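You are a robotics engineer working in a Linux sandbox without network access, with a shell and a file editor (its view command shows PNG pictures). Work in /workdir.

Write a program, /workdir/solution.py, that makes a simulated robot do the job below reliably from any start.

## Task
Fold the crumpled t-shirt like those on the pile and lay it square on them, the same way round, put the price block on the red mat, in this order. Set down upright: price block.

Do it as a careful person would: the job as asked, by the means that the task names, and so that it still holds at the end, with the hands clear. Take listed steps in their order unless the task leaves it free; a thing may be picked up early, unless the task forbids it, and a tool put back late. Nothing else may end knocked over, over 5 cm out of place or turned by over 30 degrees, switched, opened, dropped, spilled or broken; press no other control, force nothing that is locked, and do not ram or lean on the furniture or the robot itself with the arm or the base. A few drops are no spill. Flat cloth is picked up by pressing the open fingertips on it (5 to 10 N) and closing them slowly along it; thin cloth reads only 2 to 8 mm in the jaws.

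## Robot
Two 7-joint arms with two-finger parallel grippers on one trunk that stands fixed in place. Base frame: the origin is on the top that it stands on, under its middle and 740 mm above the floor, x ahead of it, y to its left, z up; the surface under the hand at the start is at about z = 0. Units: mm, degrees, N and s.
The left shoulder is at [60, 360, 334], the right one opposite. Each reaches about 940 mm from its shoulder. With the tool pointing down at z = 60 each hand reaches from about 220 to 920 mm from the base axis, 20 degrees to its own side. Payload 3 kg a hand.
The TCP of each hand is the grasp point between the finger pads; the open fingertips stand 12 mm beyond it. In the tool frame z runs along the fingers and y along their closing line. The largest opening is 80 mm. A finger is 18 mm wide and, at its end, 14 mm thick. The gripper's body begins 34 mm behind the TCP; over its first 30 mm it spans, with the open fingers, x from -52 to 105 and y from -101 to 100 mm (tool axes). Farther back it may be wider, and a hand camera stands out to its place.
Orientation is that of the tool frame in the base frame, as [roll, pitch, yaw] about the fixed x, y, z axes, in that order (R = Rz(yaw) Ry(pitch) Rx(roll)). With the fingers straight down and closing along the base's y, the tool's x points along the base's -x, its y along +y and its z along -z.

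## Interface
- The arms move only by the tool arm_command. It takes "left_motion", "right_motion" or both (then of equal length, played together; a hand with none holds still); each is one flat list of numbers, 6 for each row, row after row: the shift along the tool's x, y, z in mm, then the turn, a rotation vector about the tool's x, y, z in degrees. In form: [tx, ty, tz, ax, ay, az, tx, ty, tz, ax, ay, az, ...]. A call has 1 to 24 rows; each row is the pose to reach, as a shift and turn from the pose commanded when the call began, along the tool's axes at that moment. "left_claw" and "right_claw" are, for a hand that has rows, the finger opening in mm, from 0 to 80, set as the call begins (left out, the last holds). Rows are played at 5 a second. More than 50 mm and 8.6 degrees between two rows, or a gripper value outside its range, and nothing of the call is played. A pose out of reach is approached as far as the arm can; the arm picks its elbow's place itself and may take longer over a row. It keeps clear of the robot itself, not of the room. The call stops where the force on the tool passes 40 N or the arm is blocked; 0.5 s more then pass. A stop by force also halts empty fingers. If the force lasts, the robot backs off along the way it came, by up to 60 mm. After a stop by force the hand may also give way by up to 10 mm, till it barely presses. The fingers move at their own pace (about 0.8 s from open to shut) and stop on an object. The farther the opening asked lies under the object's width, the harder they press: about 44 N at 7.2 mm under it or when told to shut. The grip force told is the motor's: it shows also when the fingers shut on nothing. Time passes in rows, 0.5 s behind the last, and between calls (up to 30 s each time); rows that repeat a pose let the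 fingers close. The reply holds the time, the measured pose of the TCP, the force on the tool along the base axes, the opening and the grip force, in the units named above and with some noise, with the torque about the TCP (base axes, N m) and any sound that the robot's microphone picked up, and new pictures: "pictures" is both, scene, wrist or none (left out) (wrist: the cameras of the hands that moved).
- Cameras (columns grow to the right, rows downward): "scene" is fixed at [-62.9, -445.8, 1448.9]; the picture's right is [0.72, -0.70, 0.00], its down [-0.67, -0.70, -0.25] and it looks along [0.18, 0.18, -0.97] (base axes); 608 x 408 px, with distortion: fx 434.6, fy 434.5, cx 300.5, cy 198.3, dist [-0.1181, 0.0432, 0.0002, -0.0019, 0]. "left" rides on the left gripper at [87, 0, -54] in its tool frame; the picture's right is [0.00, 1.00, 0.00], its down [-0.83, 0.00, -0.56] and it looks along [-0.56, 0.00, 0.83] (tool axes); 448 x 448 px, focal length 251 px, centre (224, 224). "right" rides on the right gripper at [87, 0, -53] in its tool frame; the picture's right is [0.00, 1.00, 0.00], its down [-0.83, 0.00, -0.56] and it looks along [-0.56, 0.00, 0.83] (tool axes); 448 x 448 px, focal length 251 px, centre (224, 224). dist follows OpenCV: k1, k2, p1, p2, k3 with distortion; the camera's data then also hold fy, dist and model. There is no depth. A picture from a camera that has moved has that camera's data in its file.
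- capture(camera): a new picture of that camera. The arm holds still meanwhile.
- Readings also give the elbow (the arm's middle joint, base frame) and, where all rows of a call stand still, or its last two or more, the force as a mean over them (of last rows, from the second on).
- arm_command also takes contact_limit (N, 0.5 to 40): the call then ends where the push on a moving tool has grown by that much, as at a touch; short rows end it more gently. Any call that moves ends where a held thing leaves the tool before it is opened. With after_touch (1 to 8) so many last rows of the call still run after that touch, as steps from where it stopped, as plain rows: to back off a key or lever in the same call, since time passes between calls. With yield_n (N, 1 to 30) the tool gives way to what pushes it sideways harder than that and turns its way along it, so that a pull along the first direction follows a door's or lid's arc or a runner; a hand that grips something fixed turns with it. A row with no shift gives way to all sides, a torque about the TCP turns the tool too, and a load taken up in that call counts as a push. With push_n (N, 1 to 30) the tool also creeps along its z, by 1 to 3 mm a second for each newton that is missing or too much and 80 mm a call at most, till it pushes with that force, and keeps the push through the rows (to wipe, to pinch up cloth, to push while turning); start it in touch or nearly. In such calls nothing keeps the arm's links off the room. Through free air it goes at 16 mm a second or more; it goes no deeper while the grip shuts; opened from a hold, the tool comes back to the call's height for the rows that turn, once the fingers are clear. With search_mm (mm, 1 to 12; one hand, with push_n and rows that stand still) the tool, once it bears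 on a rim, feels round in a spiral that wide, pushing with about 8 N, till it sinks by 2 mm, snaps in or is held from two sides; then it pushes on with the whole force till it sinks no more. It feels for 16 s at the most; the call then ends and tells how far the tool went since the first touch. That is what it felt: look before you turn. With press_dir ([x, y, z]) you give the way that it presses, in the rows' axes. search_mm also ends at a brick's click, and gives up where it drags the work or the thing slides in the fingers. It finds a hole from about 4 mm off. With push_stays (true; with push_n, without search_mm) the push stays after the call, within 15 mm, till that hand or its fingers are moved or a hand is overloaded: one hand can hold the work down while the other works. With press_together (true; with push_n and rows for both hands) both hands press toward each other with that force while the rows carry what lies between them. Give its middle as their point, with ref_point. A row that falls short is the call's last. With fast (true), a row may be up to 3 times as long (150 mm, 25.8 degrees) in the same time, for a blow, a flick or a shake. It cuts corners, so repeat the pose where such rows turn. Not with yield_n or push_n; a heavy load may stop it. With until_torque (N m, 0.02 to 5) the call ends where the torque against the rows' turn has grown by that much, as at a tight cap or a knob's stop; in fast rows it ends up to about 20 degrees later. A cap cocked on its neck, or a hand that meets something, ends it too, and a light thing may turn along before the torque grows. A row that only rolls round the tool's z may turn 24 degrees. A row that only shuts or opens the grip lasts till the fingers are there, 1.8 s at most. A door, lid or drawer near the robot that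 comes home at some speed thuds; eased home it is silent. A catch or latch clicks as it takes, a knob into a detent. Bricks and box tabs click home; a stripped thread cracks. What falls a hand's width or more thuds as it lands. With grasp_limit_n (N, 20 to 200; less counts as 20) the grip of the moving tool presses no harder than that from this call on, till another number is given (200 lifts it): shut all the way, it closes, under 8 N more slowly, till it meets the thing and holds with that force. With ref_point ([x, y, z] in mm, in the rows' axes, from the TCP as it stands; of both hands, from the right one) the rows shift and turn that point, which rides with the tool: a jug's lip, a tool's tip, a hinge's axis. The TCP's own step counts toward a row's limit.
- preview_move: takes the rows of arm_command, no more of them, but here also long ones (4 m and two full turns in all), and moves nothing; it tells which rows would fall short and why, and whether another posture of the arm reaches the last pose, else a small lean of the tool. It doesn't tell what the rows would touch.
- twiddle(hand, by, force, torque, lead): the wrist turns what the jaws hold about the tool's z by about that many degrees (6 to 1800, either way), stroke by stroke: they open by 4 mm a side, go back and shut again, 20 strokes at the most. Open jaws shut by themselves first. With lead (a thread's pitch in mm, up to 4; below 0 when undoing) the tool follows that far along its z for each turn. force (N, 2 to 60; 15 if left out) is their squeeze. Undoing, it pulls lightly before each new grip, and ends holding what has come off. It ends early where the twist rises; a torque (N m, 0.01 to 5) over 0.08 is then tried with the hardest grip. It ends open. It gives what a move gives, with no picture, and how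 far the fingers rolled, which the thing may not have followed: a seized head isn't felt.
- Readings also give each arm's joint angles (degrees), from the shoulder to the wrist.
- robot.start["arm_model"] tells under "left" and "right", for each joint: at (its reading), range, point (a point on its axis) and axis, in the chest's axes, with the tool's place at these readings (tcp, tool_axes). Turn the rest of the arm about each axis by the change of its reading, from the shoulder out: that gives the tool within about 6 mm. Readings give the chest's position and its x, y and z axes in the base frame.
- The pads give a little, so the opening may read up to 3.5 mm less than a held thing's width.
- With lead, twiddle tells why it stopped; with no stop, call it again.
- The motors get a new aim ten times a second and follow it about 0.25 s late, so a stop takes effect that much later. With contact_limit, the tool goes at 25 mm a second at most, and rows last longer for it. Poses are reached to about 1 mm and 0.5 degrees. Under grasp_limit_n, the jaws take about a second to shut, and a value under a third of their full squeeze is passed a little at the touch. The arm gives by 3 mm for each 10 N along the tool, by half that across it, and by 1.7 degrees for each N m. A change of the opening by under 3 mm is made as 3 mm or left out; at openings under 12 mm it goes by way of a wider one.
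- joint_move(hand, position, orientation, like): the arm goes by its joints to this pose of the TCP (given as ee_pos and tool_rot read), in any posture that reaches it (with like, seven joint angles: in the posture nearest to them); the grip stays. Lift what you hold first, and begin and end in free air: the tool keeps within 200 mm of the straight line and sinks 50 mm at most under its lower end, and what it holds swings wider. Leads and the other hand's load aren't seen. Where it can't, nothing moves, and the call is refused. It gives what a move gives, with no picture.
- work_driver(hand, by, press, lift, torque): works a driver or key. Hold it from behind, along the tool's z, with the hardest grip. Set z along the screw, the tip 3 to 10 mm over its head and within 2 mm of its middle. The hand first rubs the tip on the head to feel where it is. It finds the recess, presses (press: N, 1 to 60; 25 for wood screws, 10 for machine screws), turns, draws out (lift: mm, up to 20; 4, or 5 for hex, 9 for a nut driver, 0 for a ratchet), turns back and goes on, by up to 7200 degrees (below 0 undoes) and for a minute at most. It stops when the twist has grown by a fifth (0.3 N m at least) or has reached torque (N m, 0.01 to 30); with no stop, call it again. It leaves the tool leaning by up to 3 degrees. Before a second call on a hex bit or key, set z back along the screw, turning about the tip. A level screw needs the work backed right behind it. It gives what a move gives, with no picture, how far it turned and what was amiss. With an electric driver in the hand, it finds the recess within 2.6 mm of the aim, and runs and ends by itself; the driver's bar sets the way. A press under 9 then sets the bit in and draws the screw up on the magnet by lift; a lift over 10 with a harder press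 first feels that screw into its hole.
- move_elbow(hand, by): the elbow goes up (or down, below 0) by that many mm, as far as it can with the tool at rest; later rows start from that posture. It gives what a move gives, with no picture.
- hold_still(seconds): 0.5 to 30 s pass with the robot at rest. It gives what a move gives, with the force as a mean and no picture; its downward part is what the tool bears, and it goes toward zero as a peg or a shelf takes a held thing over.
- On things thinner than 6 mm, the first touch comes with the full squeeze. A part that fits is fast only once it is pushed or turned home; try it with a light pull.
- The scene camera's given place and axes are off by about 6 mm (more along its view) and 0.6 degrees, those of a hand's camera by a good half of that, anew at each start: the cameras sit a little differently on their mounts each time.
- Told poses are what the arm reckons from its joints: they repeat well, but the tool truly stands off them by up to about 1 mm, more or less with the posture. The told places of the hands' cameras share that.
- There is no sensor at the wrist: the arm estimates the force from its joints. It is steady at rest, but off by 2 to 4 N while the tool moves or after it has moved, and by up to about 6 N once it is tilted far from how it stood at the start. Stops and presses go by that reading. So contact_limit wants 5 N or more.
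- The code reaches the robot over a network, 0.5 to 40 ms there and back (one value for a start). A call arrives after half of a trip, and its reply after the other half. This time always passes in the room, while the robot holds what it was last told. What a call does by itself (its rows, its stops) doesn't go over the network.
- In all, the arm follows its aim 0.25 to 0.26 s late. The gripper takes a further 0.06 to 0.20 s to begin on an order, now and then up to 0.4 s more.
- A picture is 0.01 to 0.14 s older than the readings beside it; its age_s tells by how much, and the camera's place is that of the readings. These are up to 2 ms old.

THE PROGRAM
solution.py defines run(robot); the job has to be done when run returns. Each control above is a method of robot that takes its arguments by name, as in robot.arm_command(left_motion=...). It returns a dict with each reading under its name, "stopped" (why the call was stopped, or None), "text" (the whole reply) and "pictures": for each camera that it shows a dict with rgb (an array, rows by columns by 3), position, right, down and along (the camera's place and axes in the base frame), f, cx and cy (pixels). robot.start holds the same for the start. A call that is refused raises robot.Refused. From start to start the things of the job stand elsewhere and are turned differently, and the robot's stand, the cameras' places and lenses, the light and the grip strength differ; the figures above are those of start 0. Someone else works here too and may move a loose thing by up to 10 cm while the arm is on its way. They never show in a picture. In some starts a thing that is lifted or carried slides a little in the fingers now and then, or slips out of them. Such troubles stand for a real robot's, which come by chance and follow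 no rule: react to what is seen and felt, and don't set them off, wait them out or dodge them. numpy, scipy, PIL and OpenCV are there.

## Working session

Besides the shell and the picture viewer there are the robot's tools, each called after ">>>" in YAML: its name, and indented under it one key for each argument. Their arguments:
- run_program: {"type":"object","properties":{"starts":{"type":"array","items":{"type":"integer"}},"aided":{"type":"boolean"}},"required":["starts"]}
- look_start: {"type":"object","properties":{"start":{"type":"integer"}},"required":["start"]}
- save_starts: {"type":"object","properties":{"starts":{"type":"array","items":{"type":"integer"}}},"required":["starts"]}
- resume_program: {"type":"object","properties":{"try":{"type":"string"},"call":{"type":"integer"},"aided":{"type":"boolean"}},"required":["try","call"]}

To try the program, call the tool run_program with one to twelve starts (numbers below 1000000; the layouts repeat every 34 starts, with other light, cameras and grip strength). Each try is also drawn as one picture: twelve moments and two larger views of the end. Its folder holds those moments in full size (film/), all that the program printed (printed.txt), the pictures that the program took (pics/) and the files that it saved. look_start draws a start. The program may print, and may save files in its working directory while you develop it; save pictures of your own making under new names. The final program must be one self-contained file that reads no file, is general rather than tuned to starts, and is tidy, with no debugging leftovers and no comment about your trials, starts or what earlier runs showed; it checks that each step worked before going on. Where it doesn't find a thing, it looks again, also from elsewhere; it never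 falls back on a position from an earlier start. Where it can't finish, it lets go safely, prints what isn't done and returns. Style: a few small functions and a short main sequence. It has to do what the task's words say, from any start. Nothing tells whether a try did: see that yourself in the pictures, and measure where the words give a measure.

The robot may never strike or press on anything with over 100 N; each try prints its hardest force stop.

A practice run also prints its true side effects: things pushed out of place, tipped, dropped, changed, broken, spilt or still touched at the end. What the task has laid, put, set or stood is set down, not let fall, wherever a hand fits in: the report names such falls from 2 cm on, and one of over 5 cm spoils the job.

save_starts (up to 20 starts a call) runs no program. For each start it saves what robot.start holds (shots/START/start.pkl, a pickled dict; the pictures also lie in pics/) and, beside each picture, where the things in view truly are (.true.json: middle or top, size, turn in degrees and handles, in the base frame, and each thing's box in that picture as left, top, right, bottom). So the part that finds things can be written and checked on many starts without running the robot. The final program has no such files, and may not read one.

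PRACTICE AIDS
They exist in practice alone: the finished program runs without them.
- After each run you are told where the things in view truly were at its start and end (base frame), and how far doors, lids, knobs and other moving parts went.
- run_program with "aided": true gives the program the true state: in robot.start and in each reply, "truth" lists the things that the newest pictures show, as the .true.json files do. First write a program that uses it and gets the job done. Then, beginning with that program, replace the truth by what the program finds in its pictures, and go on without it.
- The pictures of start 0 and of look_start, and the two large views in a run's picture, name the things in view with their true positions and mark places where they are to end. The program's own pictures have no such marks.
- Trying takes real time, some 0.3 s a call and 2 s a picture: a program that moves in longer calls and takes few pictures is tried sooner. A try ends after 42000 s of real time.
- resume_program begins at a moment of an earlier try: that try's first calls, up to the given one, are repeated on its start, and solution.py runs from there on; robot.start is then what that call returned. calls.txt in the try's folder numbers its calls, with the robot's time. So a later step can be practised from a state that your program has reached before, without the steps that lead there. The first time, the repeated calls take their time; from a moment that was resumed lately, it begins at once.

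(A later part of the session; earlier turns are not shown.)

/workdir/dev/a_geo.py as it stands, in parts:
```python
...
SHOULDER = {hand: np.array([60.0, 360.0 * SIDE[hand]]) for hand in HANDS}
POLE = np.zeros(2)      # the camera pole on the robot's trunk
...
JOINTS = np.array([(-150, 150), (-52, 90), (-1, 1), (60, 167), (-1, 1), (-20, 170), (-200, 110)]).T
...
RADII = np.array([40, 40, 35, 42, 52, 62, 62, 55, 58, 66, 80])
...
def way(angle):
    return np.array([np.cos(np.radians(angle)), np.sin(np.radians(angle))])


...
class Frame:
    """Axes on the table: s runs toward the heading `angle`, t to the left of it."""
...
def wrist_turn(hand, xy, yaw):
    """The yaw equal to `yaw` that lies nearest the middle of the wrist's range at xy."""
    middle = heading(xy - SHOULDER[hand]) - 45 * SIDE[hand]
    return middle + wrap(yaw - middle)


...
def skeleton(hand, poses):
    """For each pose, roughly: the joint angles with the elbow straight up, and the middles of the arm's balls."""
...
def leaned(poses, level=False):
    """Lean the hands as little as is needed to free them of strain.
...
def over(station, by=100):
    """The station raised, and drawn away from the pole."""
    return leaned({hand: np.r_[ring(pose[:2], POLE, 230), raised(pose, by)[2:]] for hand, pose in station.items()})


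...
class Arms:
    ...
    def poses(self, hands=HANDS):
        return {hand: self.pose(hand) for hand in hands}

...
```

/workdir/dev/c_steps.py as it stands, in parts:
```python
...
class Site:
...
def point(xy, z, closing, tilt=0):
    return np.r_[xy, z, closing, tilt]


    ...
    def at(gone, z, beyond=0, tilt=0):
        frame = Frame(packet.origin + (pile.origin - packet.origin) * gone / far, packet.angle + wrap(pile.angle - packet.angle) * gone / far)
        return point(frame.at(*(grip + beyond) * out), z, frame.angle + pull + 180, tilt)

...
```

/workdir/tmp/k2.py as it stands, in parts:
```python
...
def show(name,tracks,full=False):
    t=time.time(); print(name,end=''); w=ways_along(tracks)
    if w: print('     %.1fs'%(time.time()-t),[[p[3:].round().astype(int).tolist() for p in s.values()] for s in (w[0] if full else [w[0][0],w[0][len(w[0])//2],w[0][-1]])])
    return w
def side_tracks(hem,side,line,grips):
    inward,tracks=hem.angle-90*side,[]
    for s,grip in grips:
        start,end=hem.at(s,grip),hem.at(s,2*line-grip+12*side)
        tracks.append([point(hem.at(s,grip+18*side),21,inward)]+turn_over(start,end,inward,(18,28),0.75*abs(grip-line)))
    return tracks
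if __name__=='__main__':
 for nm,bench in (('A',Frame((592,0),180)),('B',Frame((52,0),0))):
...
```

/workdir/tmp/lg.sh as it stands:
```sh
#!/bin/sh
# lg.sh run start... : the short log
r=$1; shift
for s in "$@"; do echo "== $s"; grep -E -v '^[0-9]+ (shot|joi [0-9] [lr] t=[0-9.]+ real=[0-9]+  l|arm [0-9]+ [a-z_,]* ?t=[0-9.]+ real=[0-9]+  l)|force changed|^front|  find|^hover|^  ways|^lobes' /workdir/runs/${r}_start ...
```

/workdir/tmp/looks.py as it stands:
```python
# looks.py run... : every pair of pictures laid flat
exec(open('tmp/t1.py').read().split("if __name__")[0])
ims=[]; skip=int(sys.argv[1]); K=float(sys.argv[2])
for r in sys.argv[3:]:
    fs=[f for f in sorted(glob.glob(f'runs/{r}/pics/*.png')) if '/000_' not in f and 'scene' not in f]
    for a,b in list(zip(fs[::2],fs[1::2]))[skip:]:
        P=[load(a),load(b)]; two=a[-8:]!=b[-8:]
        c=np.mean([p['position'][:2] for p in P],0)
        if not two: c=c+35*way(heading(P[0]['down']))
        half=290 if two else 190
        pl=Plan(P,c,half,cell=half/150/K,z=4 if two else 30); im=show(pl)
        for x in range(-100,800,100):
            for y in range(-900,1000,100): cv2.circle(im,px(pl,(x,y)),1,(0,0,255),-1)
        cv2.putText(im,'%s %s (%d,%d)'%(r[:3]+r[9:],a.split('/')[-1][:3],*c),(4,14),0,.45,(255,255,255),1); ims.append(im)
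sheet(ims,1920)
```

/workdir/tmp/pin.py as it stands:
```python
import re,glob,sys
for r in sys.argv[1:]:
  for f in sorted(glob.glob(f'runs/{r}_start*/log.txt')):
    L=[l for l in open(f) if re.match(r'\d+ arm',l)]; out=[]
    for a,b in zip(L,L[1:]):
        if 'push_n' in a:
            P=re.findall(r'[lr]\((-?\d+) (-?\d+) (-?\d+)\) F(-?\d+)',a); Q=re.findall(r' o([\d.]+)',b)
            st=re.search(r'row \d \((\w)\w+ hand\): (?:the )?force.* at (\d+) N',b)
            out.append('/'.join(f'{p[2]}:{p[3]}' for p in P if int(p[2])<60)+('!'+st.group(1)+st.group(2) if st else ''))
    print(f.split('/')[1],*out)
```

```bash
cd /workdir; python3 tmp/pin.py 031 039; grep -n -B2 -A3 'STOP row 1' runs/039_start*/log.txt | sed 's/runs.039_//;s/.log.txt//;s/ real=[0-9]*//' | cut -c1-260 | head -60
```

```text
031_start1 16:5/16:4 15:11/15:5 16:6/16:4 15:8/16:4 15:8/16:4 19:6
031_start18 15:6/14:4 15:5/14:6 17:6/15:7 14:7/16:5 15:7/16:2 18:8
031_start2 13:6/16:3!l48 15:15/17:20!l50 17:7 16:7 17:4 15:4/15:8 20:5
031_start24 14:3/16:7!l49
031_start3 15:7/15:5 15:8/15:10 16:9/15:6 14:8/17:8 16:8/16:7 19:8
031_start32 13:6/16:4!l55 16:6/17:4 15:4 16:4 18:7 15:6/16:3 20:10
031_start33 12:3/16:6
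031_start4 15:5/13:8!r50
031_start5 14:1/15:3!l65
031_start7 14:2/16:6 16:2/17:5!r53 15:6/16:9 16:4 19:6
039_start1 15:8/14:6 15:6/15:6 17:7/15:4 16:7/16:6 15:5/16:3 23:10 23:8 19:7
039_start2 13:5/14:16 14:16/16:34 15:6/14:10 15:4 14:7 16:5/14:7 21:10 22:8
039_start24 13:0/16:5!l54 15:4/16:6 18:10/15:6 14:3/17:6 16:10/17:6
039_start32 13:2/15:6
039_start4 15:9/14:5 14:8/14:14!r50 15:8/14:8 14:9/16:6 15:7/15:6 20:10 20:11 20:6
039_start5 13:12/15:6
039_start6 15:7/13:6
039_start7 14:2/16:0!l52 16:6/17:3 18:9/15:8 14:10 15:8
start2-153-131 arm 4  t=238.7  l(285 58 24) F3 o79.9 j18,0,157,0 r(330 -640 480) F0 o79.9 j-37,0,135,-11
start2-154-132 arm 8 push_n t=240.8  l(285 57 21) F10 o79.9 j19,0,157,-1 r(330 -640 480) F1 o79.9 j-37,0,135,-11
start2:155:133 arm 24 push_n t=244.6 STOP row 17 (left hand): force passed its limit at 53 N (the readings are f l(346 331 22) F8 o79.9 j28,43,166,-44 r(330 -640 480) F0 o79.9 j-37,0,135,-11
start2-156-134 arm 1  t=245.3  l(346 331 22) F9 o79.9 j28,43,166,-44 r(330 -640 480) F1 o79.9 j-37,0,135,-11
start2-157-135 arm 3  t=246.4  l(346 330 120) F-1 o79.9 j36,96,166,-29 r(330 -640 480) F0 o79.9 j-37,0,135,-11
start2-158-136 joi 0 l t=249.9  l(330 640 480) F-1 o79.9 j-37,0,134,-11 r(330 -640 480) F0 o79.9 j-37,0,135,-11
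--
start24-40-35 arm 5  t=69.8  l(311 108 20) F-1 o60.1 j18,0,160,0 r(277 -106 20) F2 o60.1 j17,0,164,-5
start24-41-36 arm 5 push_n t=71.4  l(310 107 13) F0 o59.9 j19,0,159,0 r(278 -106 16) F5 o60.1 j18,0,163,-5
start24:42:37 arm 1  t=73.3 STOP row 1 (left hand): force passed its limit at 54 N (the readings are fr l(311 106 13) F0 o59.9 j19,1,159,0 r(278 -106 16) F2 o60.1 j17,0,163,-5
start24-43-38 arm 3  t=75.0  l(310 106 13) F0 o3.5 j19,0,160,0 r(277 -106 16) F1 o2.7 j17,0,163,-5
start24-44-39 arm 14  t=79.1  l(220 235 332) F-1 o3.5 j-52,-2,159,0 r(220 -235 329) F1 o2.7 j-52,-4,160,-1
start24-45-40 arm 6 contact_limit t=81.0 STOP row 4 (left hand): force changed by as much as was asked; the commande l(220 257 330) F0 o3.5 j-55,-4,161,-2 r(220 -258 330) F1 o2.7 j-55,-7,161,-4
--
start24-91-75 arm 1  t=138.8  l(114 140 63) F0 o2.5 j1,22,167,-1 r(105 -140 63) F1 o2.7 j9,58,166,25
start24-92-76 arm 2 contact_limit t=141.4 STOP row 2 (right hand): force changed by as much as was asked; the command l(114 141 22) F0 o2.5 j11,17,166,-16 r(105 -139 22) F4 o2.7 j18,45,167,10
start24:93:77 arm 1  t=142.4 STOP row 1 (right hand): force passed its limit at 53 N (the readings are f l(114 141 22) F-1 o79.9 j11,17,166,-16 r(104 -139 28) F3 o25.6 j16,47,167,12
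start24-94-78 arm 4  t=143.8  l(145 179 122) F-1 o79.9 j-11,20,167,-3 r(138 -184 128) F0 o25.8 j-15,53,165,26
start24-95-79 joi 0 r t=146.0  l(145 179 122) F-2 o79.9 j-10,20,166,-3 r(258 -150 400) F0 o25.8 j-46,1,148,-3
start24-96-80 joi 0 l t=147.8  l(259 150 400) F0 o79.9 j-46,2,147,-3 r(258 -150 400) F0 o25.8 j-46,1,147,-3
--
start4-57-51 arm 5  t=90.5  l(433 158 20) F-1 o39.6 j22,-1,148,2 r(437 -127 20) F-1 o39.8 j23,1,145,-2
start4-58-52 arm 5 push_n t=92.0  l(434 158 14) F8 o39.8 j23,0,148,2 r(437 -128 14) F14 o40.0 j25,1,145,-2
start4:59:53 arm 1  t=92.8 STOP row 1 (right hand): force passed its limit at 50 N (the readings are f l(434 158 15) F1 o39.4 j23,0,148,2 r(438 -128 16) F0 o39.8 j24,1,145,-2
start4-60-54 arm 4  t=94.1  l(414 158 15) F4 o2.7 j22,0,151,2 r(419 -128 15) F4 o2.0 j23,1,148,-2
start4-61-55 arm 18  t=98.4  l(123 142 428) F-1 o2.7 j-55,18,145,13 r(123 -142 428) F-2 o2.0 j-56,19,145,13
start4-62-56 arm 16  t=102.2  l(570 141 27) F-1 o2.7 j32,-1,125,-1 r(571 -142 27) F-1 o2.0 j32,1,125,-4
--
start7-38-33 arm 5  t=54.5  l(302 114 20) F-1 o60.0 j17,0,162,1 r(283 -110 20) F-1 o60.0 j16,0,163,0
start7-39-34 arm 5 push_n t=56.0  l(302 113 14) F2 o60.0 j18,1,161,1 r(283 -110 16) F0 o60.0 j18,0,163,0
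start7:40:35 arm 1  t=56.9 STOP row 1 (left hand): force passed its limit at 52 N (the readings are fr l(302 113 14) F0 o60.0 j18,2,161,1 r(283 -110 15) F2 o60.0 j18,1,163,0
start7-41-36 arm 3  t=59.2  l(302 112 14) F-1 o3.1 j19,1,161,1 r(284 -110 16) F2 o2.9 j18,0,163,0
start7-42-37 arm 14  t=62.5  l(219 235 329) F1 o3.1 j-52,-3,160,-1 r(218 -235 330) F1 o2.9 j-52,-8,159,-3
start7-43-38 arm 6 contact_limit t=65.0 STOP row 5 (left hand): force changed by as much as was asked; the commande l(220 272 330) F-1 o3.1 j-57,-6,162,-5 r(220 -272 331) F0 o2.5 j-58,-11,161,-7
```

```bash
cd /workdir; ls -d runs/*/ | wc -l; grep -H -E 'left the tool|leaves the tool|slip' runs/*/log.txt runs/*/printed.txt 2>/dev/null | sed 's/runs.//;s/.log.txt//;s/ real=[0-9]*//' | cut -c1-220 | head -30; sh tmp/lg.sh 039 6; sed -n 30,52p runs/039_start6/log.txt | sed 's/ real=[0-9]*//' | cut -c1-220
```

```text
96
007_start16:5 cmd t=9.5 stopped in row 4 (left hand): the held thing left the tool;  l [241 -96  28] F[2 1 9] o35.0 r [ 330 -560  350] F[-1  0  0] o80.1
014_start14:13 arm 11  t=132.9 stopped in row 4 (right hand): the held thing left the tool; the comma l[210  65  62] F[ 1  0 -2] o3.2 r[193 -69  62] F[ 0  0 -1] o0.0
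031_start4:40 arm 6 contact_limit t=72.7 STOP row 4 (left hand): the held thing left the tool; the commanded pose is l(470 268 330) F0 o0.0 j-22,-13,141,-5 r(470 -267 329) F-2 o2.7 j-22,-16,142,-7
039_start6:38 arm 6 contact_limit t=60.5 STOP row 3 (right hand): the held thing left the tool; the commanded pose i l(470 264 330) F0 o2.8 j-22,-12,141,-5 r(470 -264 330) F-1 o0.0 j-22,-14,142,-6
014_start14/printed.txt:<run_path>.Failed: an arm did not get there: stopped in row 4 (right hand): the held thing left the tool; the commanded pose is now the measured one
== 6
folded [ 242. -488.] 4.4 223x188 top 36
site 681.0 [211. -63.] [595. 0.] 180.0 [[96.0, -703.0]] 
38 arm 6 contact_limit t=60.5 STOP row 3 (right hand): the held thing left the tool; the commanded pose i l(470 264 330) F0 o2.8 j-22,-12,141,-5 r(470 -264 330) F-1 o0.0 j-22,-14,142,-6
FAILED open_out the cloth is not in the jaws
hem [541. 301.] 219.5 249 0.853
NOT DONE open_out
FAILED open_out the cuffs do not both show
hem [542. 300.] 220.0 247 0.853
NOT DONE open_out
FAILED open_out the cuffs do not both show
hem [542. 301.] 220.0 248 0.851
NOT DONE open_out
FAILED open_out the cuffs do not both show
hem [542. 301.] 220.0 248 0.85
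NOT DONE open_out
26 joi 0 r t=40.8  l(330 640 480) F1 o80.1 j-37,0,135,-11 r(431 -26 290) F-2 o79.4 j3,-6,118,5
27 shot right [([[340, 41, 2], [334, -54, 1], [352, -92, 1], [381, 96, 1]], [469.0, -77.0, 2.0], 0.2, 65.0)]
28 joi 0 r t=42.0  l(330 640 480) F1 o80.1 j-37,0,135,-11 r(399 48 290) F0 o79.4 j8,5,112,6
29 shot right [([[340, 41, 2], [334, -54, 1], [352, -92, 1], [381, 96, 1]], [469.0, -77.0, 2.0], 0.2, 65.0)]
lobes [390.  -6.] [([473.0, -79.0], 2920, 30.0), ([350.0, 102.0], 1028, 13.5), ([354.0, -106.0], 456, 18.0), ([306.0, -46.0], 324, 24.0)]
  ways [(('r', (-90, 90)), 41, 4), (('r', (90, 90)), 72, 11), (('r', (-90, -90)), 84, 20)]
30 joi 0 r t=46.8  l(330 640 480) F1 o80.1 j-37,0,135,-11 r(354 -110 120) F-1 o79.4 j-1,4,158,0
31 joi 0 l t=49.8  l(350 106 120) F0 o80.1 j-1,4,159,0 r(355 -110 120) F-1 o79.4 j-1,4,158,0
33 arm 5  t=51.4  l(350 106 20) F0 o59.8 j19,0,155,-1 r(354 -110 20) F1 o59.5 j19,0,155,0
34 arm 5 push_n t=53.0  l(351 105 15) F7 o59.8 j21,0,155,-1 r(355 -110 13) F6 o59.5 j21,-1,155,-1
35 arm 1  t=53.7  l(351 105 15) F7 o59.8 j21,0,155,-1 r(355 -110 13) F5 o59.5 j21,-1,155,-1
36 arm 3  t=55.6  l(351 104 16) F8 o3.1 j21,0,155,-1 r(355 -110 14) F5 o3.8 j21,0,155,0
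37 arm 14  t=58.9  l(472 235 325) F0 o2.8 j-19,-11,140,-4 r(469 -235 329) F-1 o3.5 j-20,-12,140,-4
38 arm 6 contact_limit t=60.5 STOP row 3 (right hand): the held thing left the tool; the commanded pose i l(470 264 330) F0 o2.8 j-22,-12,141,-5 r(470 -264 330) F-1 o0.0 j-22,-14,142,-6
FAILED open_out the cloth is not in the jaws
39 arm 1  t=62.2  l(470 264 330) F0 o79.8 j-22,-12,141,-5 r(470 -264 330) F-1 o79.8 j-22,-14,142,-6
40 joi 0 l t=63.4  l(394 150 400) F-1 o79.8 j-26,2,134,-6 r(470 -265 330) F-1 o79.8 j-22,-14,142,-6
41 joi 0 r t=64.6  l(395 150 400) F-1 o79.8 j-26,2,134,-5 r(395 -150 400) F-1 o79.8 j-26,1,134,-6
42 shot left [([[527, 326, 2], [449, 200, 1], [497, 100, 1], [563, 264, 28]], [543.0, 283.0, 14.0], 0.23, 89.0)]
43 shot right [([[527, 326, 2], [449, 200, 1], [497, 100, 1], [563, 264, 28]], [543.0, 283.0, 14.0], 0.23, 89.0)]
hem [541. 301.] 219.5 249 0.853
NOT DONE open_out
44 joi 0 l t=67.3  l(527 190 290) F1 o79.8 j2,0,119,6 r(395 -150 400) F-1 o79.8 j-26,0,134,-6
```

```bash
cd /workdir; ls runs/039_start6; sed -n 36,40p runs/039_start6/calls.txt | cut -c1-400; for f in runs/0[23][0-9]_start*/log.txt; do grep -m1 -E 'arm 6 contact_limit' $f | sed -E "s/.*(STOP row . \(.).*(force changed|held thing).*l\(([-0-9 ]+)\) F.* o([0-9.]+) .*r\(([-0-9 ]+)\) F.* o([0-9.]+) .*/\1 \2 \3 o\4 o\6/;s/^[0-9]+ arm.*l\(([-0-9 ]+)\).*/nostop \1/" | sed "s|^|$(echo $f | cut -d/ -f2) |"; done | awk '{printf "%s; ", $0} END {print ""}' | sed 's/STOP row//g;s/force changed/F/g;s/_start/_/g'
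```

```text
calls.txt
film
film.png
log.txt
pics
printed.txt
solution.py
36 55.6 s arm_command
37 58.9 s arm_command
38 60.5 s arm_command
39 62.2 s arm_command
40 63.4 s joint_move
029_0 nostop 470 259 330; 029_13 nostop 470 262 329; 029_14 nostop 470 258 330; 029_19 nostop 469 264 329; 029_2 nostop 183 264 330; 029_22 nostop 470 259 330; 029_24 nostop 183 269 330; 029_5 nostop 184 257 331; 031_1  4 (r F 469 260 329 o3.3 o3.0; 031_18  4 (r F 470 264 330 o2.6 o2.3; 031_2  3 (l F 184 254 330 o2.9 o2.9; 031_24  5 (r F 184 270 330 o0.0 o2.7; 031_3  4 (l F 470 260 329 o2.5 o2.3; 031_32  4 (l F 183 260 330 o3.5 o2.6; 031_33  4 (l F 183 264 330 o2.9 o3.2; 031_4  4 (l held thing 470 268 330 o0.0 o2.7; 031_5  4 (r F 183 263 331 o2.8 o2.5; 031_7  4 (r F 184 257 330 o2.9 o3.4; 039_1  4 (r F 469 260 329 o2.6 o3.0; 039_2  3 (l F 221 256 330 o2.5 o2.9; 039_24  4 (l F 220 257 330 o3.5 o2.7; 039_32  5 (l F 221 270 330 o2.4 o2.4; 039_4  4 (r F 470 260 330 o2.4 o2.7; 039_5  4 (l F 220 265 330 o3.5 o1.8; 039_6  3 (r held thing 470 264 330 o2.8 o0.0; 039_7  5 (l F 220 272 330 o3.1 o2.5; 
```

```bash
cd /workdir; for d in dev_023 dev_029; do echo "--- $d"; awk '/^def open_out/,/^def hem_shows/' $d/c_steps.py | grep -v '^$' | cut -c1-170; done; for f in runs/02[0-9]_start*/log.txt runs/03[0-9]_start*/log.txt; do echo -n "$(echo $f | cut -d/ -f2 | sed s/_start/_/):$(grep -m1 '^hem' $f | awk '{print $(NF-1), $NF}'); "; done; echo; grep -h 'contact_limit' runs/029_start*/log.txt | head -3 | cut -c1-250
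```

```text
--- dev_023
def open_out(arms, sleeves, bench):
    """Hang the shirt by its sleeves, pull it wide and lay it down hem first."""
    left, right, angle = across(sleeves, bench)
    def hang(side, span, places):
        return [point(bench.at(s, side * min(span, most)), z, bench.angle) for s, z, most in places]
    lay = [(140, 305, 300), (180, 265, 300), (310, 110, 300), (315, 60, 200)]
    stations = arms.plan([[point(sleeve, 20, angle), point(sleeve, 150, angle)]
                          + hang(side, 235, [(170, 420, 200), (125, 330, 300)] + lay) for sleeve, side in ((left, 1), (right, -1))])
    hands = list(stations[0])
    pinch(arms, stations[0], 60)
    arms.move(stations[1:4])
    outward = {h: np.r_[side * way(bench.angle + 90), 0, 0, 0, 0] for h, side in zip(hands, (1, -1))}
    arms.play([{h: pose + outward[h] * by for h, pose in stations[3].items()} for by in range(10, 61, 10)], contact_limit=7)
    check_hold(arms, hands)
    slack = norm(np.subtract(*(arms.pose(hand)[:2] for hand in hands))) / 2 - 235 - 12
    arms.move([leaned({h: pose + outward[h] * slack for h, pose in station.items()}) for station in stations[3:]])
    release(arms, hands, 60)
def lay_flat(arms, points, bench):
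    """Hang the shirt by its hem and lay it down collar first, its hem at the bench's origin."""
    hem, width, fill = hem_frame(points, bench.angle, 80, 2)
    log('hem', hem.origin.round(), hem.angle, round(width), round(fill, 3))
    lay = [(470, 430), (435, 402), (330, 330), (90, 90), (45, 48), (25, 26)]
    tracks = []
    for t in (width / 2 - 18, 18 - width / 2):
        grip = edge(hem.of(points), 1, t, -1) + 27
        tracks.append([point(hem.at(s, t), z, hem.angle) for s, z in ((grip - 20, 20), (grip, 250), (grip, 460))]
                      + [point(bench.at(s, t), z, bench.angle) for s, z in lay])
    stations = arms.plan(tracks)
    for pose in [pose for station in stations[-2:] for pose in station.values()]:
        pose[2] += 0.45 * norm(pose[4:])
    pinch(arms, stations[0], 40, 20 * way(hem.angle))
    arms.move(stations[1:4])
    arms.move(stations[3:])
    check_hold(arms, stations[0])
    release(arms, stations[0], 34)
def fold_side(arms, points, hem, side, line):
    """Fold one side of the shirt in, about the line t = `line` of the hem's frame."""
    st = hem.of(points)
    sleeve = max(range(230, int(st[:, 0].max()) - 40, 6), key=lambda s: side * edge(st, 0, s, side, 14) + 0.05 * s)
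    inward, tracks = hem.angle - 90 * side, []
    for s in (42, sleeve):
        grip = edge(st, 0, s, side) - 24 * side
        start, end = hem.at(s, grip), hem.at(s, 2 * line - grip + 12 * side)
        log('  grip', s, round(grip), round(line))
        tracks.append([point(hem.at(s, grip + 18 * side), 21, inward)]
                      + turn_over(start, end, inward, (18, 28), 0.75 * abs(grip - line)))
    lead(arms, tracks, 36, 30, release_to=30)
def fold_half(arms, points, bench):
    """Fold the collar end over, so that the shoulders come to lie on the hem."""
    hem, width, fill = hem_frame(points, bench.angle, 300, 2)
    st = hem.of(points)
    grip, inward, tracks = np.percentile(st[:, 0], 99.9) - 46, hem.angle + 180, []
    room = max(0, 190 - norm(hem.origin - POLE))
    for side in (1, -1):
        t = edge(st, 0, grip - 10, side) - 16 * side
        start, end = hem.at(room + grip, t), hem.at(room + 20, t)
        log('strip', show(hem), round(width), round(fill, 3), round(grip), round(t), start.round(), end.round())
        tracks.append([point(hem.at(grip + 25, t), 21, inward, 3), point(start, 24, inward)]
                      + turn_over(start, end, inward, (24, 34), 135) + [point(end + 32 * way(inward), 42, inward, 22)])
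    lead(arms, tracks, 50, 35, release_to=18, wipe=1)
def fold_shirt(arms, bench, pile):
    points = outline(arms, bench, pile)
    hem, width, fill = hem_frame(points, bench.angle, 200, 2)
    log('flat', hem.origin.round(), hem.angle, round(width), round(fill, 3), hem.of(points)[:, 0].max().round())
    half = (pile.width - 16) / 2
    fold_side(arms, points, hem, 1, half)
    points = outline(arms, bench, pile)
    hem, rest_width, fill = hem_frame(points, bench.angle, 200, 2)
    log('one side', hem.origin.round(), hem.angle, round(rest_width), round(fill, 3))
    fold_side(arms, points, hem, -1, (width - rest_width) / 2 - half)
    fold_half(arms, outline(arms, bench, pile), bench)
def towed(packet, grip, bearing, waypoints):
    """Where the folded shirt lies while its point `grip` is drawn through the waypoints, pulling toward `bearing`."""
    line = np.vstack([packet.at(*grip)] + [np.linspace(a, b, int(norm(b - a) / 10) + 2)[1:]
                                           for a, b in zip([packet.at(*grip)] + waypoints, waypoints)])
    smooth = ndimage.uniform_filter1d(np.pad(line, ((4, 4), (0, 0)), 'reflect', reflect_type='odd'), 9, axis=0)[4:-4]
    frames, angle = [], packet.angle
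    for last, place in zip(smooth, smooth[1:]):
        angle += wrap(heading(place - last + 90 * way(angle + bearing)) - angle - bearing)
        frames.append(Frame(Frame(place, angle).at(*-grip), angle))
    return frames
def tow_way(packet, pile, obstacles, front):
    """The best way to draw the folded shirt onto the pile: the grip, the way its edge faces, and the shirt's frames."""
    half, best = np.array([packet.length, packet.width]) / 2, (np.inf,)
    rim = np.array([p for p in product(np.linspace(-1, 1, 5), repeat=2) if max(map(abs, p)) == 1]) * half
    foot = SHOULDER[nearer(pile.origin)][1]
    for normal, skew, run_up, passing in product((90, -90, 0), range(-30, 31, 10), (120, 180, 240), (0, 250, 290, 330, 370)):
        reach, bite = (half[1], 36) if normal else (half[0], 48)
        grip = Frame((0, 0), normal).at(reach - bite, np.clip(reach * np.tan(np.radians(skew)), -55, 55))
        goal = pile.at(*grip)
        waypoints = [np.array([passing, foot])] * bool(passing) + [goal - run_up * way(pile.angle + normal + skew), goal]
        frames = towed(packet, grip, normal + skew, waypoints)
        rims = np.array([frame.origin + rim @ frame.axes for frame in frames])
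        free = min((norm(rims - centre, axis=2) - radius).min() for centre, radius in obstacles)
        on_pile = np.flatnonzero(pile.gap(rims).min(axis=1) < 1)[0]
        cost = (3 * max(0, 25 - free) + 2 * max(0, max(frame.origin[0] for frame in frames[5:]) - front)
                + 2 * abs(wrap(frames[-1].angle - pile.angle)) + 0.5 * abs(wrap(frames[on_pile].angle - pile.angle))
                + 0.015 * skew ** 2 + 0.4 * len(frames) + 20 * (not normal))
        if cost < best[0]:
            best = cost, grip, normal, frames, on_pile
            why = normal, skew, run_up, passing, round(free), round(wrap(frames[-1].angle - pile.angle)), round(wrap(frames[on_pile].angle - pile.angle)), round(cost)
    log('tow', why)
    return best[1:]
def stack(arms, packet, pile, obstacles, front):
    """Pinch one edge of the folded shirt, slide it along the table and draw it up onto the pile."""
    grip, normal, frames, on_pile = tow_way(packet, pile, obstacles, front)
    count, miss = len(frames), wrap(pile.angle - frames[-1].angle)
    inward = pile.angle + normal + 180 + 360 * round((frames[-1].angle - pile.angle) / 360)
    track = [point(packet.at(*grip + 30 * way(normal)), 22, packet.angle + normal + 180, 8)]
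    for i in range(2, count - 4, 3):
        z = np.interp(i, [on_pile - 13, on_pile - 2, on_pile + 8], [32, pile.top + 72, pile.top + 85])
        track.append(point(frames[i].at(*grip), z, frames[i].angle + normal + 180 + miss * (i / count) ** 2))
    track += [point(pile.at(*grip + by * way(normal)), pile.top + z, inward) for by, z in ((0, 55), (18, 27), (40, 30))]
    lead(arms, [track], 60, 35, release_to=30, wipe=1)
--- dev_029
def open_out(arms, site, points, cuffs):
    """Hang the shirt by its cuffs, pull it wide and lay it down hem first."""
    bench = site.bench
    if np.ptp(bench.of(points)[:, 1]) < 330:
        tips = [tip for _, tip in heap_lobes(arms, points.mean(axis=0))[1]]
        left, right = (min(tips, key=lambda tip: norm(tip - cuff)) for cuff in cuffs)
    else:
        left, right = (points[np.argsort(-side * bench.of(points)[:, 1])[:60]].mean(axis=0) for side in (1, -1))
    if norm(left - right) < 140:
        raise Failed('the cuffs do not both show')
    angle = bench.angle + wrap(heading(left - right) - 90 - bench.angle)
    hang = [(170, 420, 200), (125, 330, 235), (140, 305, 235), (180, 265, 235), (310, 110, 235), (315, 60, 200)]
    stations = arms.plan([[point(cuff + 4 * side * way(angle + 90), z, angle) for z in (20, 150)]
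                          + [point(bench.at(s, side * t), z, bench.angle) for s, z, t in hang] for cuff, side in ((left, 1), (right, -1))])
    hands = list(stations[0])
    pinch(arms, stations[0], 60)
    arms.move(stations[1:4])
    outward = {h: np.r_[side * way(bench.angle + 90), 0, 0, 0, 0] for h, side in zip(hands, (1, -1))}
    arms.play([{h: pose + outward[h] * by for h, pose in stations[3].items()} for by in range(10, 61, 10)], contact_limit=7)
    check_hold(arms, hands)
    slack = norm(np.subtract(*(arms.pose(hand)[:2] for hand in hands))) / 2 - 235 - 12
    arms.move([leaned({h: pose + outward[h] * slack for h, pose in station.items()}) for station in stations[3:]])
    release(arms, hands, 54)
def hem_shows(site, points, *_):
020_14:; 021_14:; 022_14:; 023_14:; 024_14:; 025_14:; 026_14:; 027_14:; 028_0:; 028_12:; 028_18:; 028_19:; 028_2:; 028_20:; 028_22:; 028_27:; 028_3:; 028_32:; 028_33:; 028_9:; 029_0:319 0.98; 029_13:237 0.846; 029_14:315 0.975; 029_18:234 0.847; 029_19:320 0.984; 029_2:248 0.846; 029_22:319 0.965; 029_24:315 0.967; 029_3:234 0.858; 029_32:233 0.857; 029_33:; 029_5:319 0.977; 030_33:; 031_1:318 0.969; 031_18:321 0.964; 031_2:325 0.976; 031_24:179 0.861; 031_3:322 0.973; 031_32:318 0.98; 031_33:316 0.986; 031_4:235 0.92; 031_5:316 0.985; 031_7:321 0.987; 032_1:; 033_1:; 034_1:; 035_1:; 036_1:; 037_1:; 038_1:; 039_1:320 0.979; 039_2:323 0.965; 039_24:317 0.968; 039_32:319 0.977; 039_4:322 0.979; 039_5:320 0.982; 039_6:249 0.853; 039_7:323 0.982; 
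48 arm 6 contact_limit t=63.2 real=957 stopped in row 4 (right hand): the force on the tool changed by as muc l(470 259 330) F2 o3.0 j-9,141,-4 r(470 -259 329) F0 o2.6 j5,141,2
180 arm 4 contact_limit t=242.9 real=2186  l(330 640 480) F1 o79.7 j-28,133,-33 r(71 -714 25) F2 o79.8 j-127,139,-51
183 arm 5 contact_limit t=249.5 real=2201 stopped in row 5 (right hand): the force on the tool changed by as muc l(330 640 480) F1 o79.7 j-28,133,-33 r(24 -573 28) F3 o30.1 j-125,163,-42
```

```bash
cd /workdir; for s in 13 18 2 3 32; do grep -A3 -m1 'arm 6 contact_limit' runs/029_start$s/log.txt | sed 's/ real=[0-9]*//;s/  */ /g' | cut -c1-200 | grep -E '^[0-9]|FAIL' | head -2; done; grep -A8 -m1 'arm 6 contact_limit' runs/031_start24/log.txt | sed 's/ real=[0-9]*//;s/  */ /g' | cut -c1-420 | head -3; grep -A1 -m1 'arm 6 contact_limit' runs/039_start1/log.txt | cut -c1-500
```

```text
114 arm 6 contact_limit t=143.8 stopped in row 4 (right hand): the force on the tool changed by as muc l(470 262 329) F0 o2.7 j-4,141,-1 r(470 -262 329) F0 o3.1 j8,141,3
115 arm 11 t=146.7 l(281 216 61) F-2 o2.3 j7,168,-2 r(281 -218 60) F0 o3.1 j21,168,-3
114 arm 6 contact_limit t=166.2 stopped in row 4 (left hand): the force on the tool changed by as much l(183 264 330) F0 o2.5 j8,166,3 r(183 -263 331) F-1 o0.0 j0,166,-1
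FAILED open_out the cloth is not in the jaws
39 arm 6 contact_limit t=75.0 STOP row 5 (right hand): force changed by as much as was asked; the command l(184 270 330) F2 o0.0 j-58,-1,162,-3 r(183 -269 330) F-2 o2.7 j-58,-2,162,-3
FAILED open_out the cloth is not in the jaws
40 arm 1 t=76.5 l(184 269 330) F-2 o79.9 j-57,-1,162,-3 r(184 -269 330) F0 o79.7 j-57,-1,162,-3
38 arm 6 contact_limit t=61.2 real=645 STOP row 4 (right hand): force changed by as much as was asked; the command l(469 260 329) F0 o2.6 j-22,-14,142,-6 r(470 -262 329) F2 o3.0 j-22,-16,141,-7
39 arm 12  t=64.3 real=689  l(281 217 61) F0 o2.6 j2,-3,167,-7 r(280 -217 60) F3 o3.0 j2,-7,167,0
```

```bash
cd /workdir; python3 tmp/looks.py 5 1.25 039_start1
```

```text
(no output)
```

View /workdir/tmp/v.jpg

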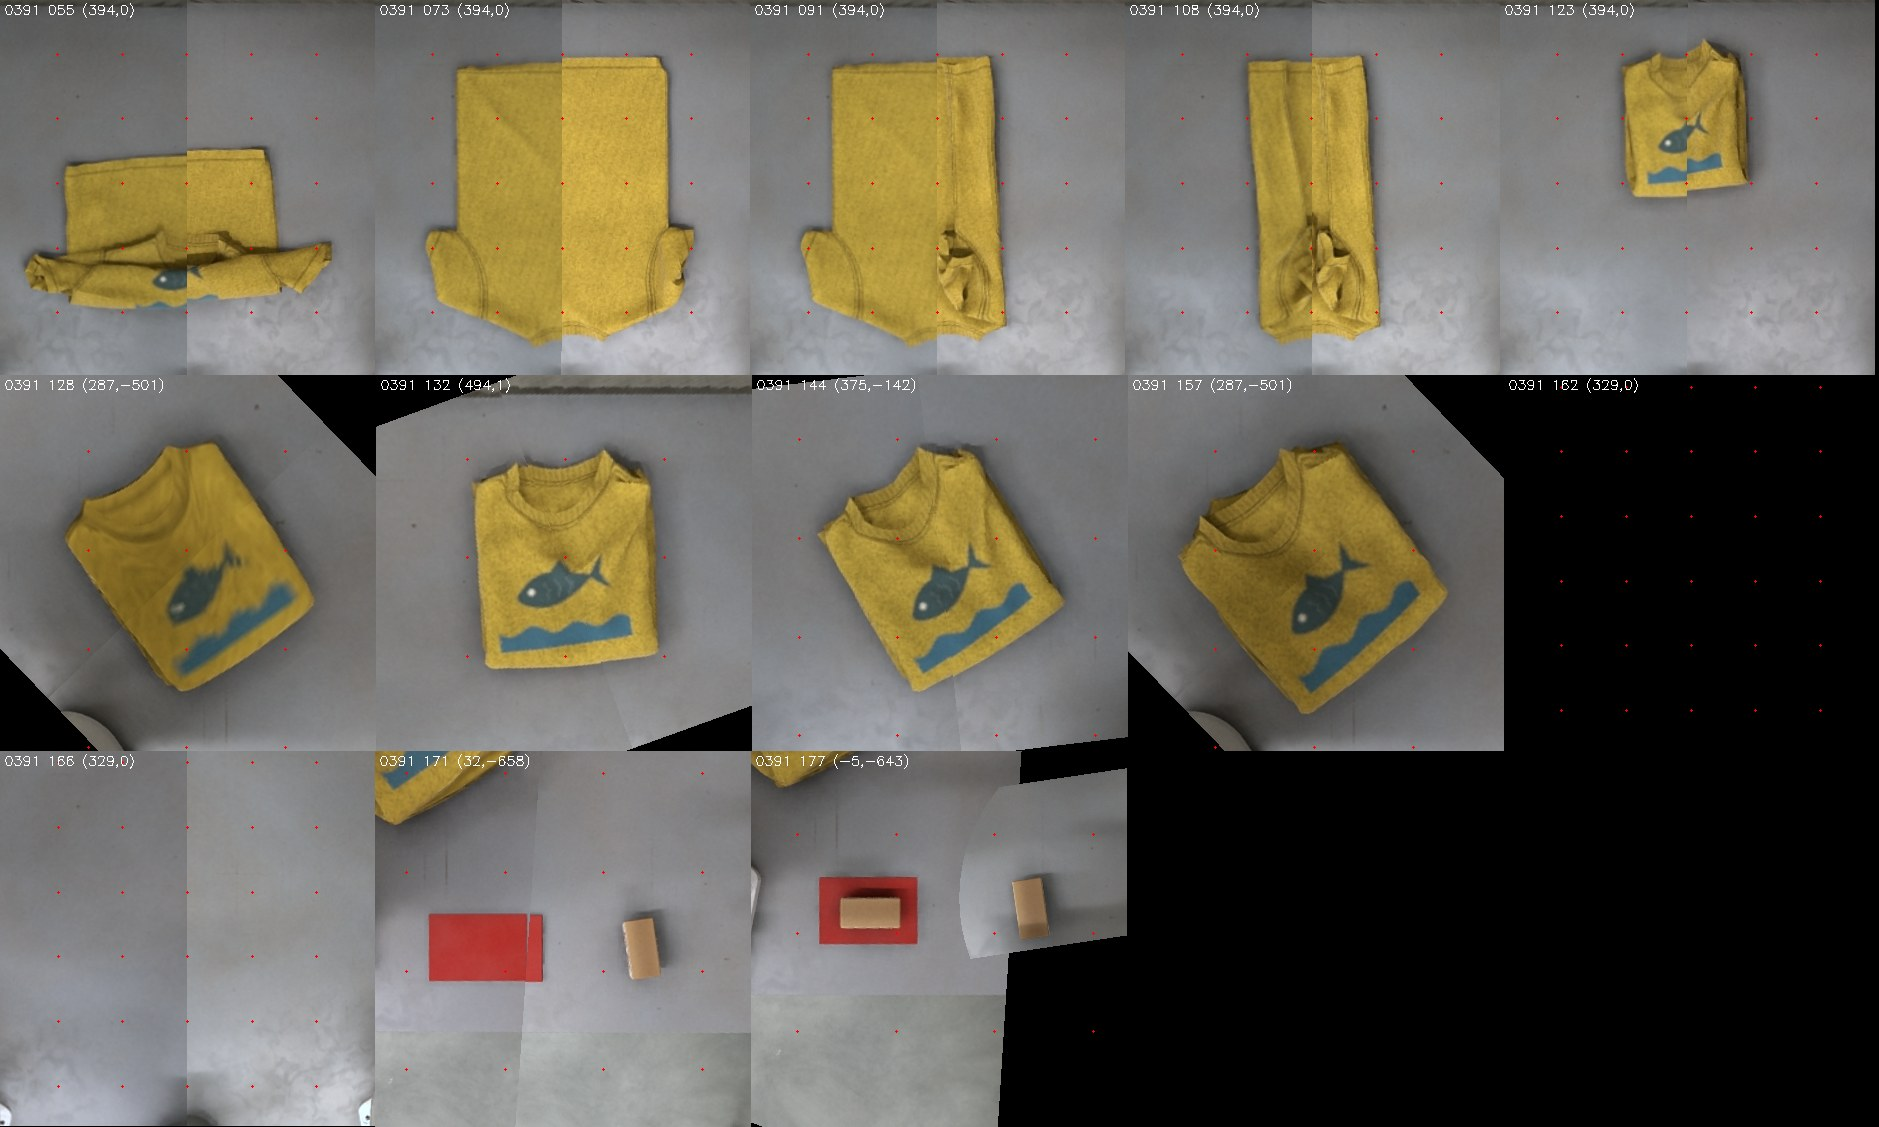

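```bash
cd /workdir; cat > tmp/k7.py <<'E'
exec(open('tmp/k2.py').read().split("if __name__")[0])
bench=Frame((58,0),0)
for tilt in (0,-15,-30):
    lay=[(470,430,0),(435,402,0),(330,330,0),(210,210,0),(150,150,.5),(90,90,.8),(45,52,1),(25,38,1)]
    show('lay %d'%tilt,[[point(bench.at(s,t),z,bench.angle) for s,z in ((190,20),(200,120),(200,250),(200,460))]+[point(bench.at(s,t),z,bench.angle,tilt*k) for s,z,k in lay] for t in (142,-142)],True)
for side,line,g in ((1,87,[(42,137),(322,172)]),(-1,-54,[(42,-100),(322,-150)])):
    h=bench if side>0 else Frame(bench.at(0,-37),bench.angle)
    show('side%d'%side,side_tracks(h,side,line,g),True)
E
python3 tmp/k7.py; cat runs/041_start9/log.txt | grep -v -E '^[0-9]+ (preview|joi)' | head -22 | cut -c1-150
```

```text
lay 0  ways [(('l', (-90, 90)), 93, 23), (('l', (-90, -90)), 150, 79), (('l', (90, 90)), 152, 79)]
lay -15  ways [(('l', (-90, 90)), 79, 7), (('l', (-90, -90)), 153, 79), (('l', (90, 90)), 154, 79)]
     1.9s [[[-90, 0, 12], [90, 0, -12]], [[-90, -6, 11], [90, -6, -11]], [[-90, -1, 3], [90, -3, -2]], [[-90, 0, 0], [90, 0, 0]], [[-90, 0, 0], [90, 0, 0]], [[-90, 0, 0], [90, 0, 0]], [[-90, 0, 0], [90, 0, 0]], [[-90, -4, 5], [90, -5, -4]], [[-90, -13, 14], [90, -13, -14]], [[-90, -20, 21], [90, -29, -15]], [[-90, -36, 15], [90, -24, -22]], [[-90, -32, 19], [90, -33, -16]]]
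lay -30  ways [(('l', (-90, 90)), 78, 6), (('l', (90, 90)), 152, 79), (('l', (-90, -90)), 153, 79)]
     1.6s [[[-90, 0, 12], [90, 0, -12]], [[-90, -6, 11], [90, -6, -11]], [[-90, -1, 3], [90, -3, -2]], [[-90, 0, 0], [90, 0, 0]], [[-90, 0, 0], [90, 0, 0]], [[-90, 0, 0], [90, 0, 0]], [[-90, 0, 0], [90, 0, 0]], [[-90, -4, 5], [90, -5, -4]], [[-90, -20, 9], [90, -20, -9]], [[-90, -30, 14], [90, -30, -14]], [[-90, -38, 14], [90, -38, -14]], [[-90, -33, 17], [90, -33, -18]]]
side1  ways [(('l', (90, -90)), 96, 41), (('l', (-90, -90)), 96, 41), (('l', (-90, 90)), 101, 41)]
side-1  ways [(('r', (90, 90)), 96, 41), (('r', (-90, 90)), 96, 41), (('r', (-90, -90)), 96, 41)]
lay 83 40 90 sideways 8 14 20 26 32
   0 ok(65) ok(48) ok(50) A31(73) A73(118)
   10 ok(60) ok(44) ok(45) A36(66) A72(99)
   20 ok(50) ok(34) ok(33) A22(57) A72(96)
   30 ok(36) ok(20) ok(16) A27(52) A32(90)
   40 ok(32) ok(19) ok(28) ok(70) A32(111)
lay 83 40 70 sideways 8 14 20 26 32
   0 ok(65) ok(48) ok(50) A31(73) A73(118)
   10 ok(60) ok(44) ok(45) A36(66) A73(99)
   20 ok(50) ok(34) ok(33) A22(57) A34(96)
   30 ok(36) ok(20) ok(16) A27(52) A32(90)
   40 ok(21) ok(3) ok(8) ok(46) A32(83)
lay 100 40 90 sideways 8 14 20 26 32
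   0 ok(64) ok(47) ok(49) A23(70) A59(100)
   10 ok(57) ok(40) ok(41) A30(63) A59(99)
   20 ok(45) ok(29) ok(28) A26(57) A56(96)
   30 ok(29) ok(13) ok(13) A23(52) A25(90)
   40 ok(24) ok(17) ok(28) A10(70) A24(111)
```

```bash
cd /workdir; cat > tmp/k8.py <<'E'
exec(open('tmp/k2.py').read().split("if __name__")[0])
def parts(poses):
    out=[];bodies=[]
    for hand,rows in poses.items():
        j,b=skeleton(hand,np.atleast_2d(rows)); f=lambda x:int(np.maximum(x,0).max())
        d=dict(j=f(2.5*abs(j-np.clip(j,*JOINTS))),tab=f(RADII+15-b[...,2]),pole=f(RADII+35-norm(b[...,:2]-POLE,axis=-1)),foot=max(f((RADII+80-norm(b[...,:2]-ft,axis=-1))*(b[...,2]<400)) for ft in SHOULDER.values()))
        out.append(hand[0]+str(rows.round().astype(int).tolist())+str({k:v for k,v in d.items() if v})); bodies.append(b)
    if len(bodies)==2: out.append('aa%d'%max(0,(RADII[:,None]+RADII+35-norm(bodies[0][:,:,None]-bodies[1][:,None],axis=-1)).max()))
    return ' '.join(out).replace("'",'').replace(', ',',')
def option(tracks,hands,flips,level=1):
    yaws=[wrist_turn(h,t[0][:2],t[0][3]+flip)-t[0][3] for h,t,flip in zip(hands,tracks,flips)]
    st=[leaned({h:np.r_[p[:3],p[3]+yaw,p[4]*way(p[3])] for h,p,yaw in zip(hands,points,yaws)},i<level) for i,points in enumerate(zip(*tracks))]
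    for s in [over(st[0])]+st+[over(st[-1])]: print('  ',parts(s))
if __name__=='__main__':
  bench=Frame((58,0),0)
  tr=side_tracks(bench,1,87,[(42,137),(322,172)])
  for fl in ((90,90),(-90,90)): print(fl); option(tr,('right','left'),fl)
E
python3 tmp/k8.py; grep -v -E '^[0-9]+ (preview|joi)' runs/040_start9/log.txt | head -30 | cut -c1-150
```

```text
(90, 90)
   r[125,193,121,0,-12,1]{} l[380,190,121,0,-17,0]{} aa0
   r[100,155,21,0,-15,0]{} l[380,190,21,0,-11,0]{} aa0
   r[100,131,38,0,-13,-13]{} l[380,161,52,0,-8,0]{} aa0
   r[100,115,54,0,-14,-17]{} l[380,132,77,0,-6,2]{} aa0
   r[100,93,60,0,-11,-30]{} l[380,93,87,0,-4,1]{} aa0
   r[100,71,57,0,-7,17]{pole: 12} l[380,54,80,0,0,0]{} aa0
   r[100,55,45,0,-5,10]{pole: 20} l[380,25,58,0,-1,-1]{} aa0
   r[100,49,28,0,-2,7]{pole: 24} l[380,14,28,0,0,0]{} aa0
   r[207,101,128,0,12,-11]{} l[380,14,128,0,-11,3]{} aa0
(-90, 90)
   r[125,193,121,180,-12,2]{} l[380,190,121,0,-16,-3]{} aa0
   r[100,155,21,180,-15,0]{} l[380,190,21,0,-11,0]{} aa0
   r[100,131,38,180,-13,-13]{} l[380,161,52,0,-8,0]{} aa0
   r[100,115,54,180,-14,-17]{} l[380,132,77,0,-6,2]{} aa0
   r[100,93,60,180,-11,-30]{} l[380,93,87,0,-4,1]{} aa0
   r[100,71,57,180,-9,22]{} l[380,54,80,0,0,0]{} aa0
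   r[100,55,45,180,-4,18]{} l[380,25,58,0,0,0]{} aa0
   r[100,49,28,180,-1,16]{} l[380,14,28,0,0,0]{} aa0
   r[207,101,128,180,6,14]{} l[380,14,128,0,-20,20]{} aa0
right 0 0 [[24, -4, 1, 152, 9, 46, 18], [63, 13, 17, 132, 11, 38, 71]]
   25 290 0/0:ok(82) 8/0:ok(87) 8/12:ok(58) 16/0:ok(89) 16/12:ok(48) 16/22:ok(35) 24/22:ok(22)
   25 325 0/0:ok(81) 8/0:ok(58) 8/12:ok(58) 16/0:ok(58) 16/12:ok(35) 16/22:ok(35) 24/22:ok(14)
   45 290 0/0:ok(86) 8/0:6?e robot's body15(90) 8/12:ok(48) 16/0:ok(93) 16/12:ok(51) 16/22:ok(19) 24/22:ok(27)
   45 325 0/0:ok(65) 8/0:ok(58) 8/12:ok(42) 16/0:ok(62) 16/12:ok(19) 16/22:ok(19) 24/22:ok(0)
   65 290 0/0:ok(88) 8/0:ok(93) 8/12:ok(51) 16/0:ok(98) 16/12:ok(56) 16/22:ok(21) 24/22:ok(45)
   65 325 0/0:ok(57) 8/0:ok(62) 8/12:ok(25) 16/0:ok(65) 16/12:ok(23) 16/22:ok(3) 24/22:ok(12)
right 0 180 [[29, -4, -4, 152, 8, 46, -161], [63, 13, 17, 132, 11, 38, 71]]
   25 290 0/0:ok(82) 8/0:ok(87) 8/12:ok(58) 16/0:ok(89) 16/12:ok(48) 16/22:ok(35) 24/22:ok(22)
   25 325 0/0:ok(81) 8/0:ok(58) 8/12:ok(58) 16/0:ok(58) 16/12:ok(35) 16/22:ok(35) 24/22:ok(14)
   45 290 0/0:ok(86) 8/0:6?e robot's body15(90) 8/12:ok(48) 16/0:ok(93) 16/12:ok(51) 16/22:ok(19) 24/22:ok(27)
   45 325 0/0:ok(65) 8/0:ok(58) 8/12:ok(42) 16/0:ok(62) 16/12:ok(19) 16/22:ok(19) 24/22:ok(7)
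   65 290 0/0:ok(88) 8/0:ok(93) 8/12:ok(51) 16/0:ok(98) 16/12:ok(56) 16/22:ok(22) 24/22:ok(45)
   65 325 0/0:ok(57) 8/0:ok(62) 8/12:ok(25) 16/0:ok(65) 16/12:ok(23) 16/22:ok(7) 24/22:ok(12)
right 180 0 [[22, -4, 4, 152, 10, 46, 18], [72, 13, 8, 132, 14, 38, -112]]
   25 290 0/0:ok(82) 8/0:ok(87) 8/12:ok(58) 16/0:ok(89) 16/12:ok(48) 16/22:ok(35) 24/22:ok(17)
   25 325 0/0:ok(81) 8/0:ok(58) 8/12:ok(58) 16/0:ok(58) 16/12:ok(35) 16/22:ok(35) 24/22:ok(13)
   45 290 0/0:ok(86) 8/0:6?e robot's body17(90) 8/12:ok(48) 16/0:ok(93) 16/12:ok(51) 16/22:ok(19) 24/22:ok(30)
   45 325 0/0:ok(65) 8/0:ok(58) 8/12:ok(42) 16/0:ok(62) 16/12:ok(19) 16/22:ok(19) 24/22:ok(10)
   65 290 0/0:ok(88) 8/0:ok(93) 8/12:ok(51) 16/0:ok(98) 16/12:ok(56) 16/22:ok(21) 24/22:ok(48)
   65 325 0/0:ok(57) 8/0:ok(62) 8/12:ok(25) 16/0:ok(65) 16/12:ok(23) 16/22:ok(3) 24/22:ok(16)
right 180 180 [[27, -4, -2, 152, 9, 46, -161], [72, 13, 8, 132, 14, 38, -112]]
   25 290 0/0:ok(82) 8/0:ok(87) 8/12:ok(58) 16/0:ok(89) 16/12:ok(48) 16/22:ok(35) 24/22:ok(18)
   25 325 0/0:ok(81) 8/0:ok(58) 8/12:ok(58) 16/0:ok(58) 16/12:ok(35) 16/22:ok(35) 24/22:ok(17)
   45 290 0/0:ok(86) 8/0:6?e robot's body17(90) 8/12:ok(48) 16/0:ok(93) 16/12:ok(51) 16/22:ok(19) 24/22:ok(37)
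   45 325 0/0:ok(65) 8/0:ok(58) 8/12:ok(42) 16/0:ok(62) 16/12:ok(19) 16/22:ok(19) 24/22:ok(17)
   65 290 0/0:ok(88) 8/0:ok(93) 8/12:ok(51) 16/0:ok(98) 16/12:ok(56) 16/22:ok(22) 24/22:ok(56)
   65 325 0/0:ok(57) 8/0:ok(62) 8/12:ok(25) 16/0:ok(65) 16/12:ok(23) 16/22:ok(7) 24/22:ok(23)
left 0 0 [[70, -18, -2, 167, 2, 62, 67], [46, 34, 11, 97, 10, 60, 50]]
   25 290 0/0:1J26(63) 8/0:1J21(80) 8/12:1J21(57) 16/0:1J20(96) 16/12:1J20(58) 16/22:1J20(45) 24/22:1J14(38)
```

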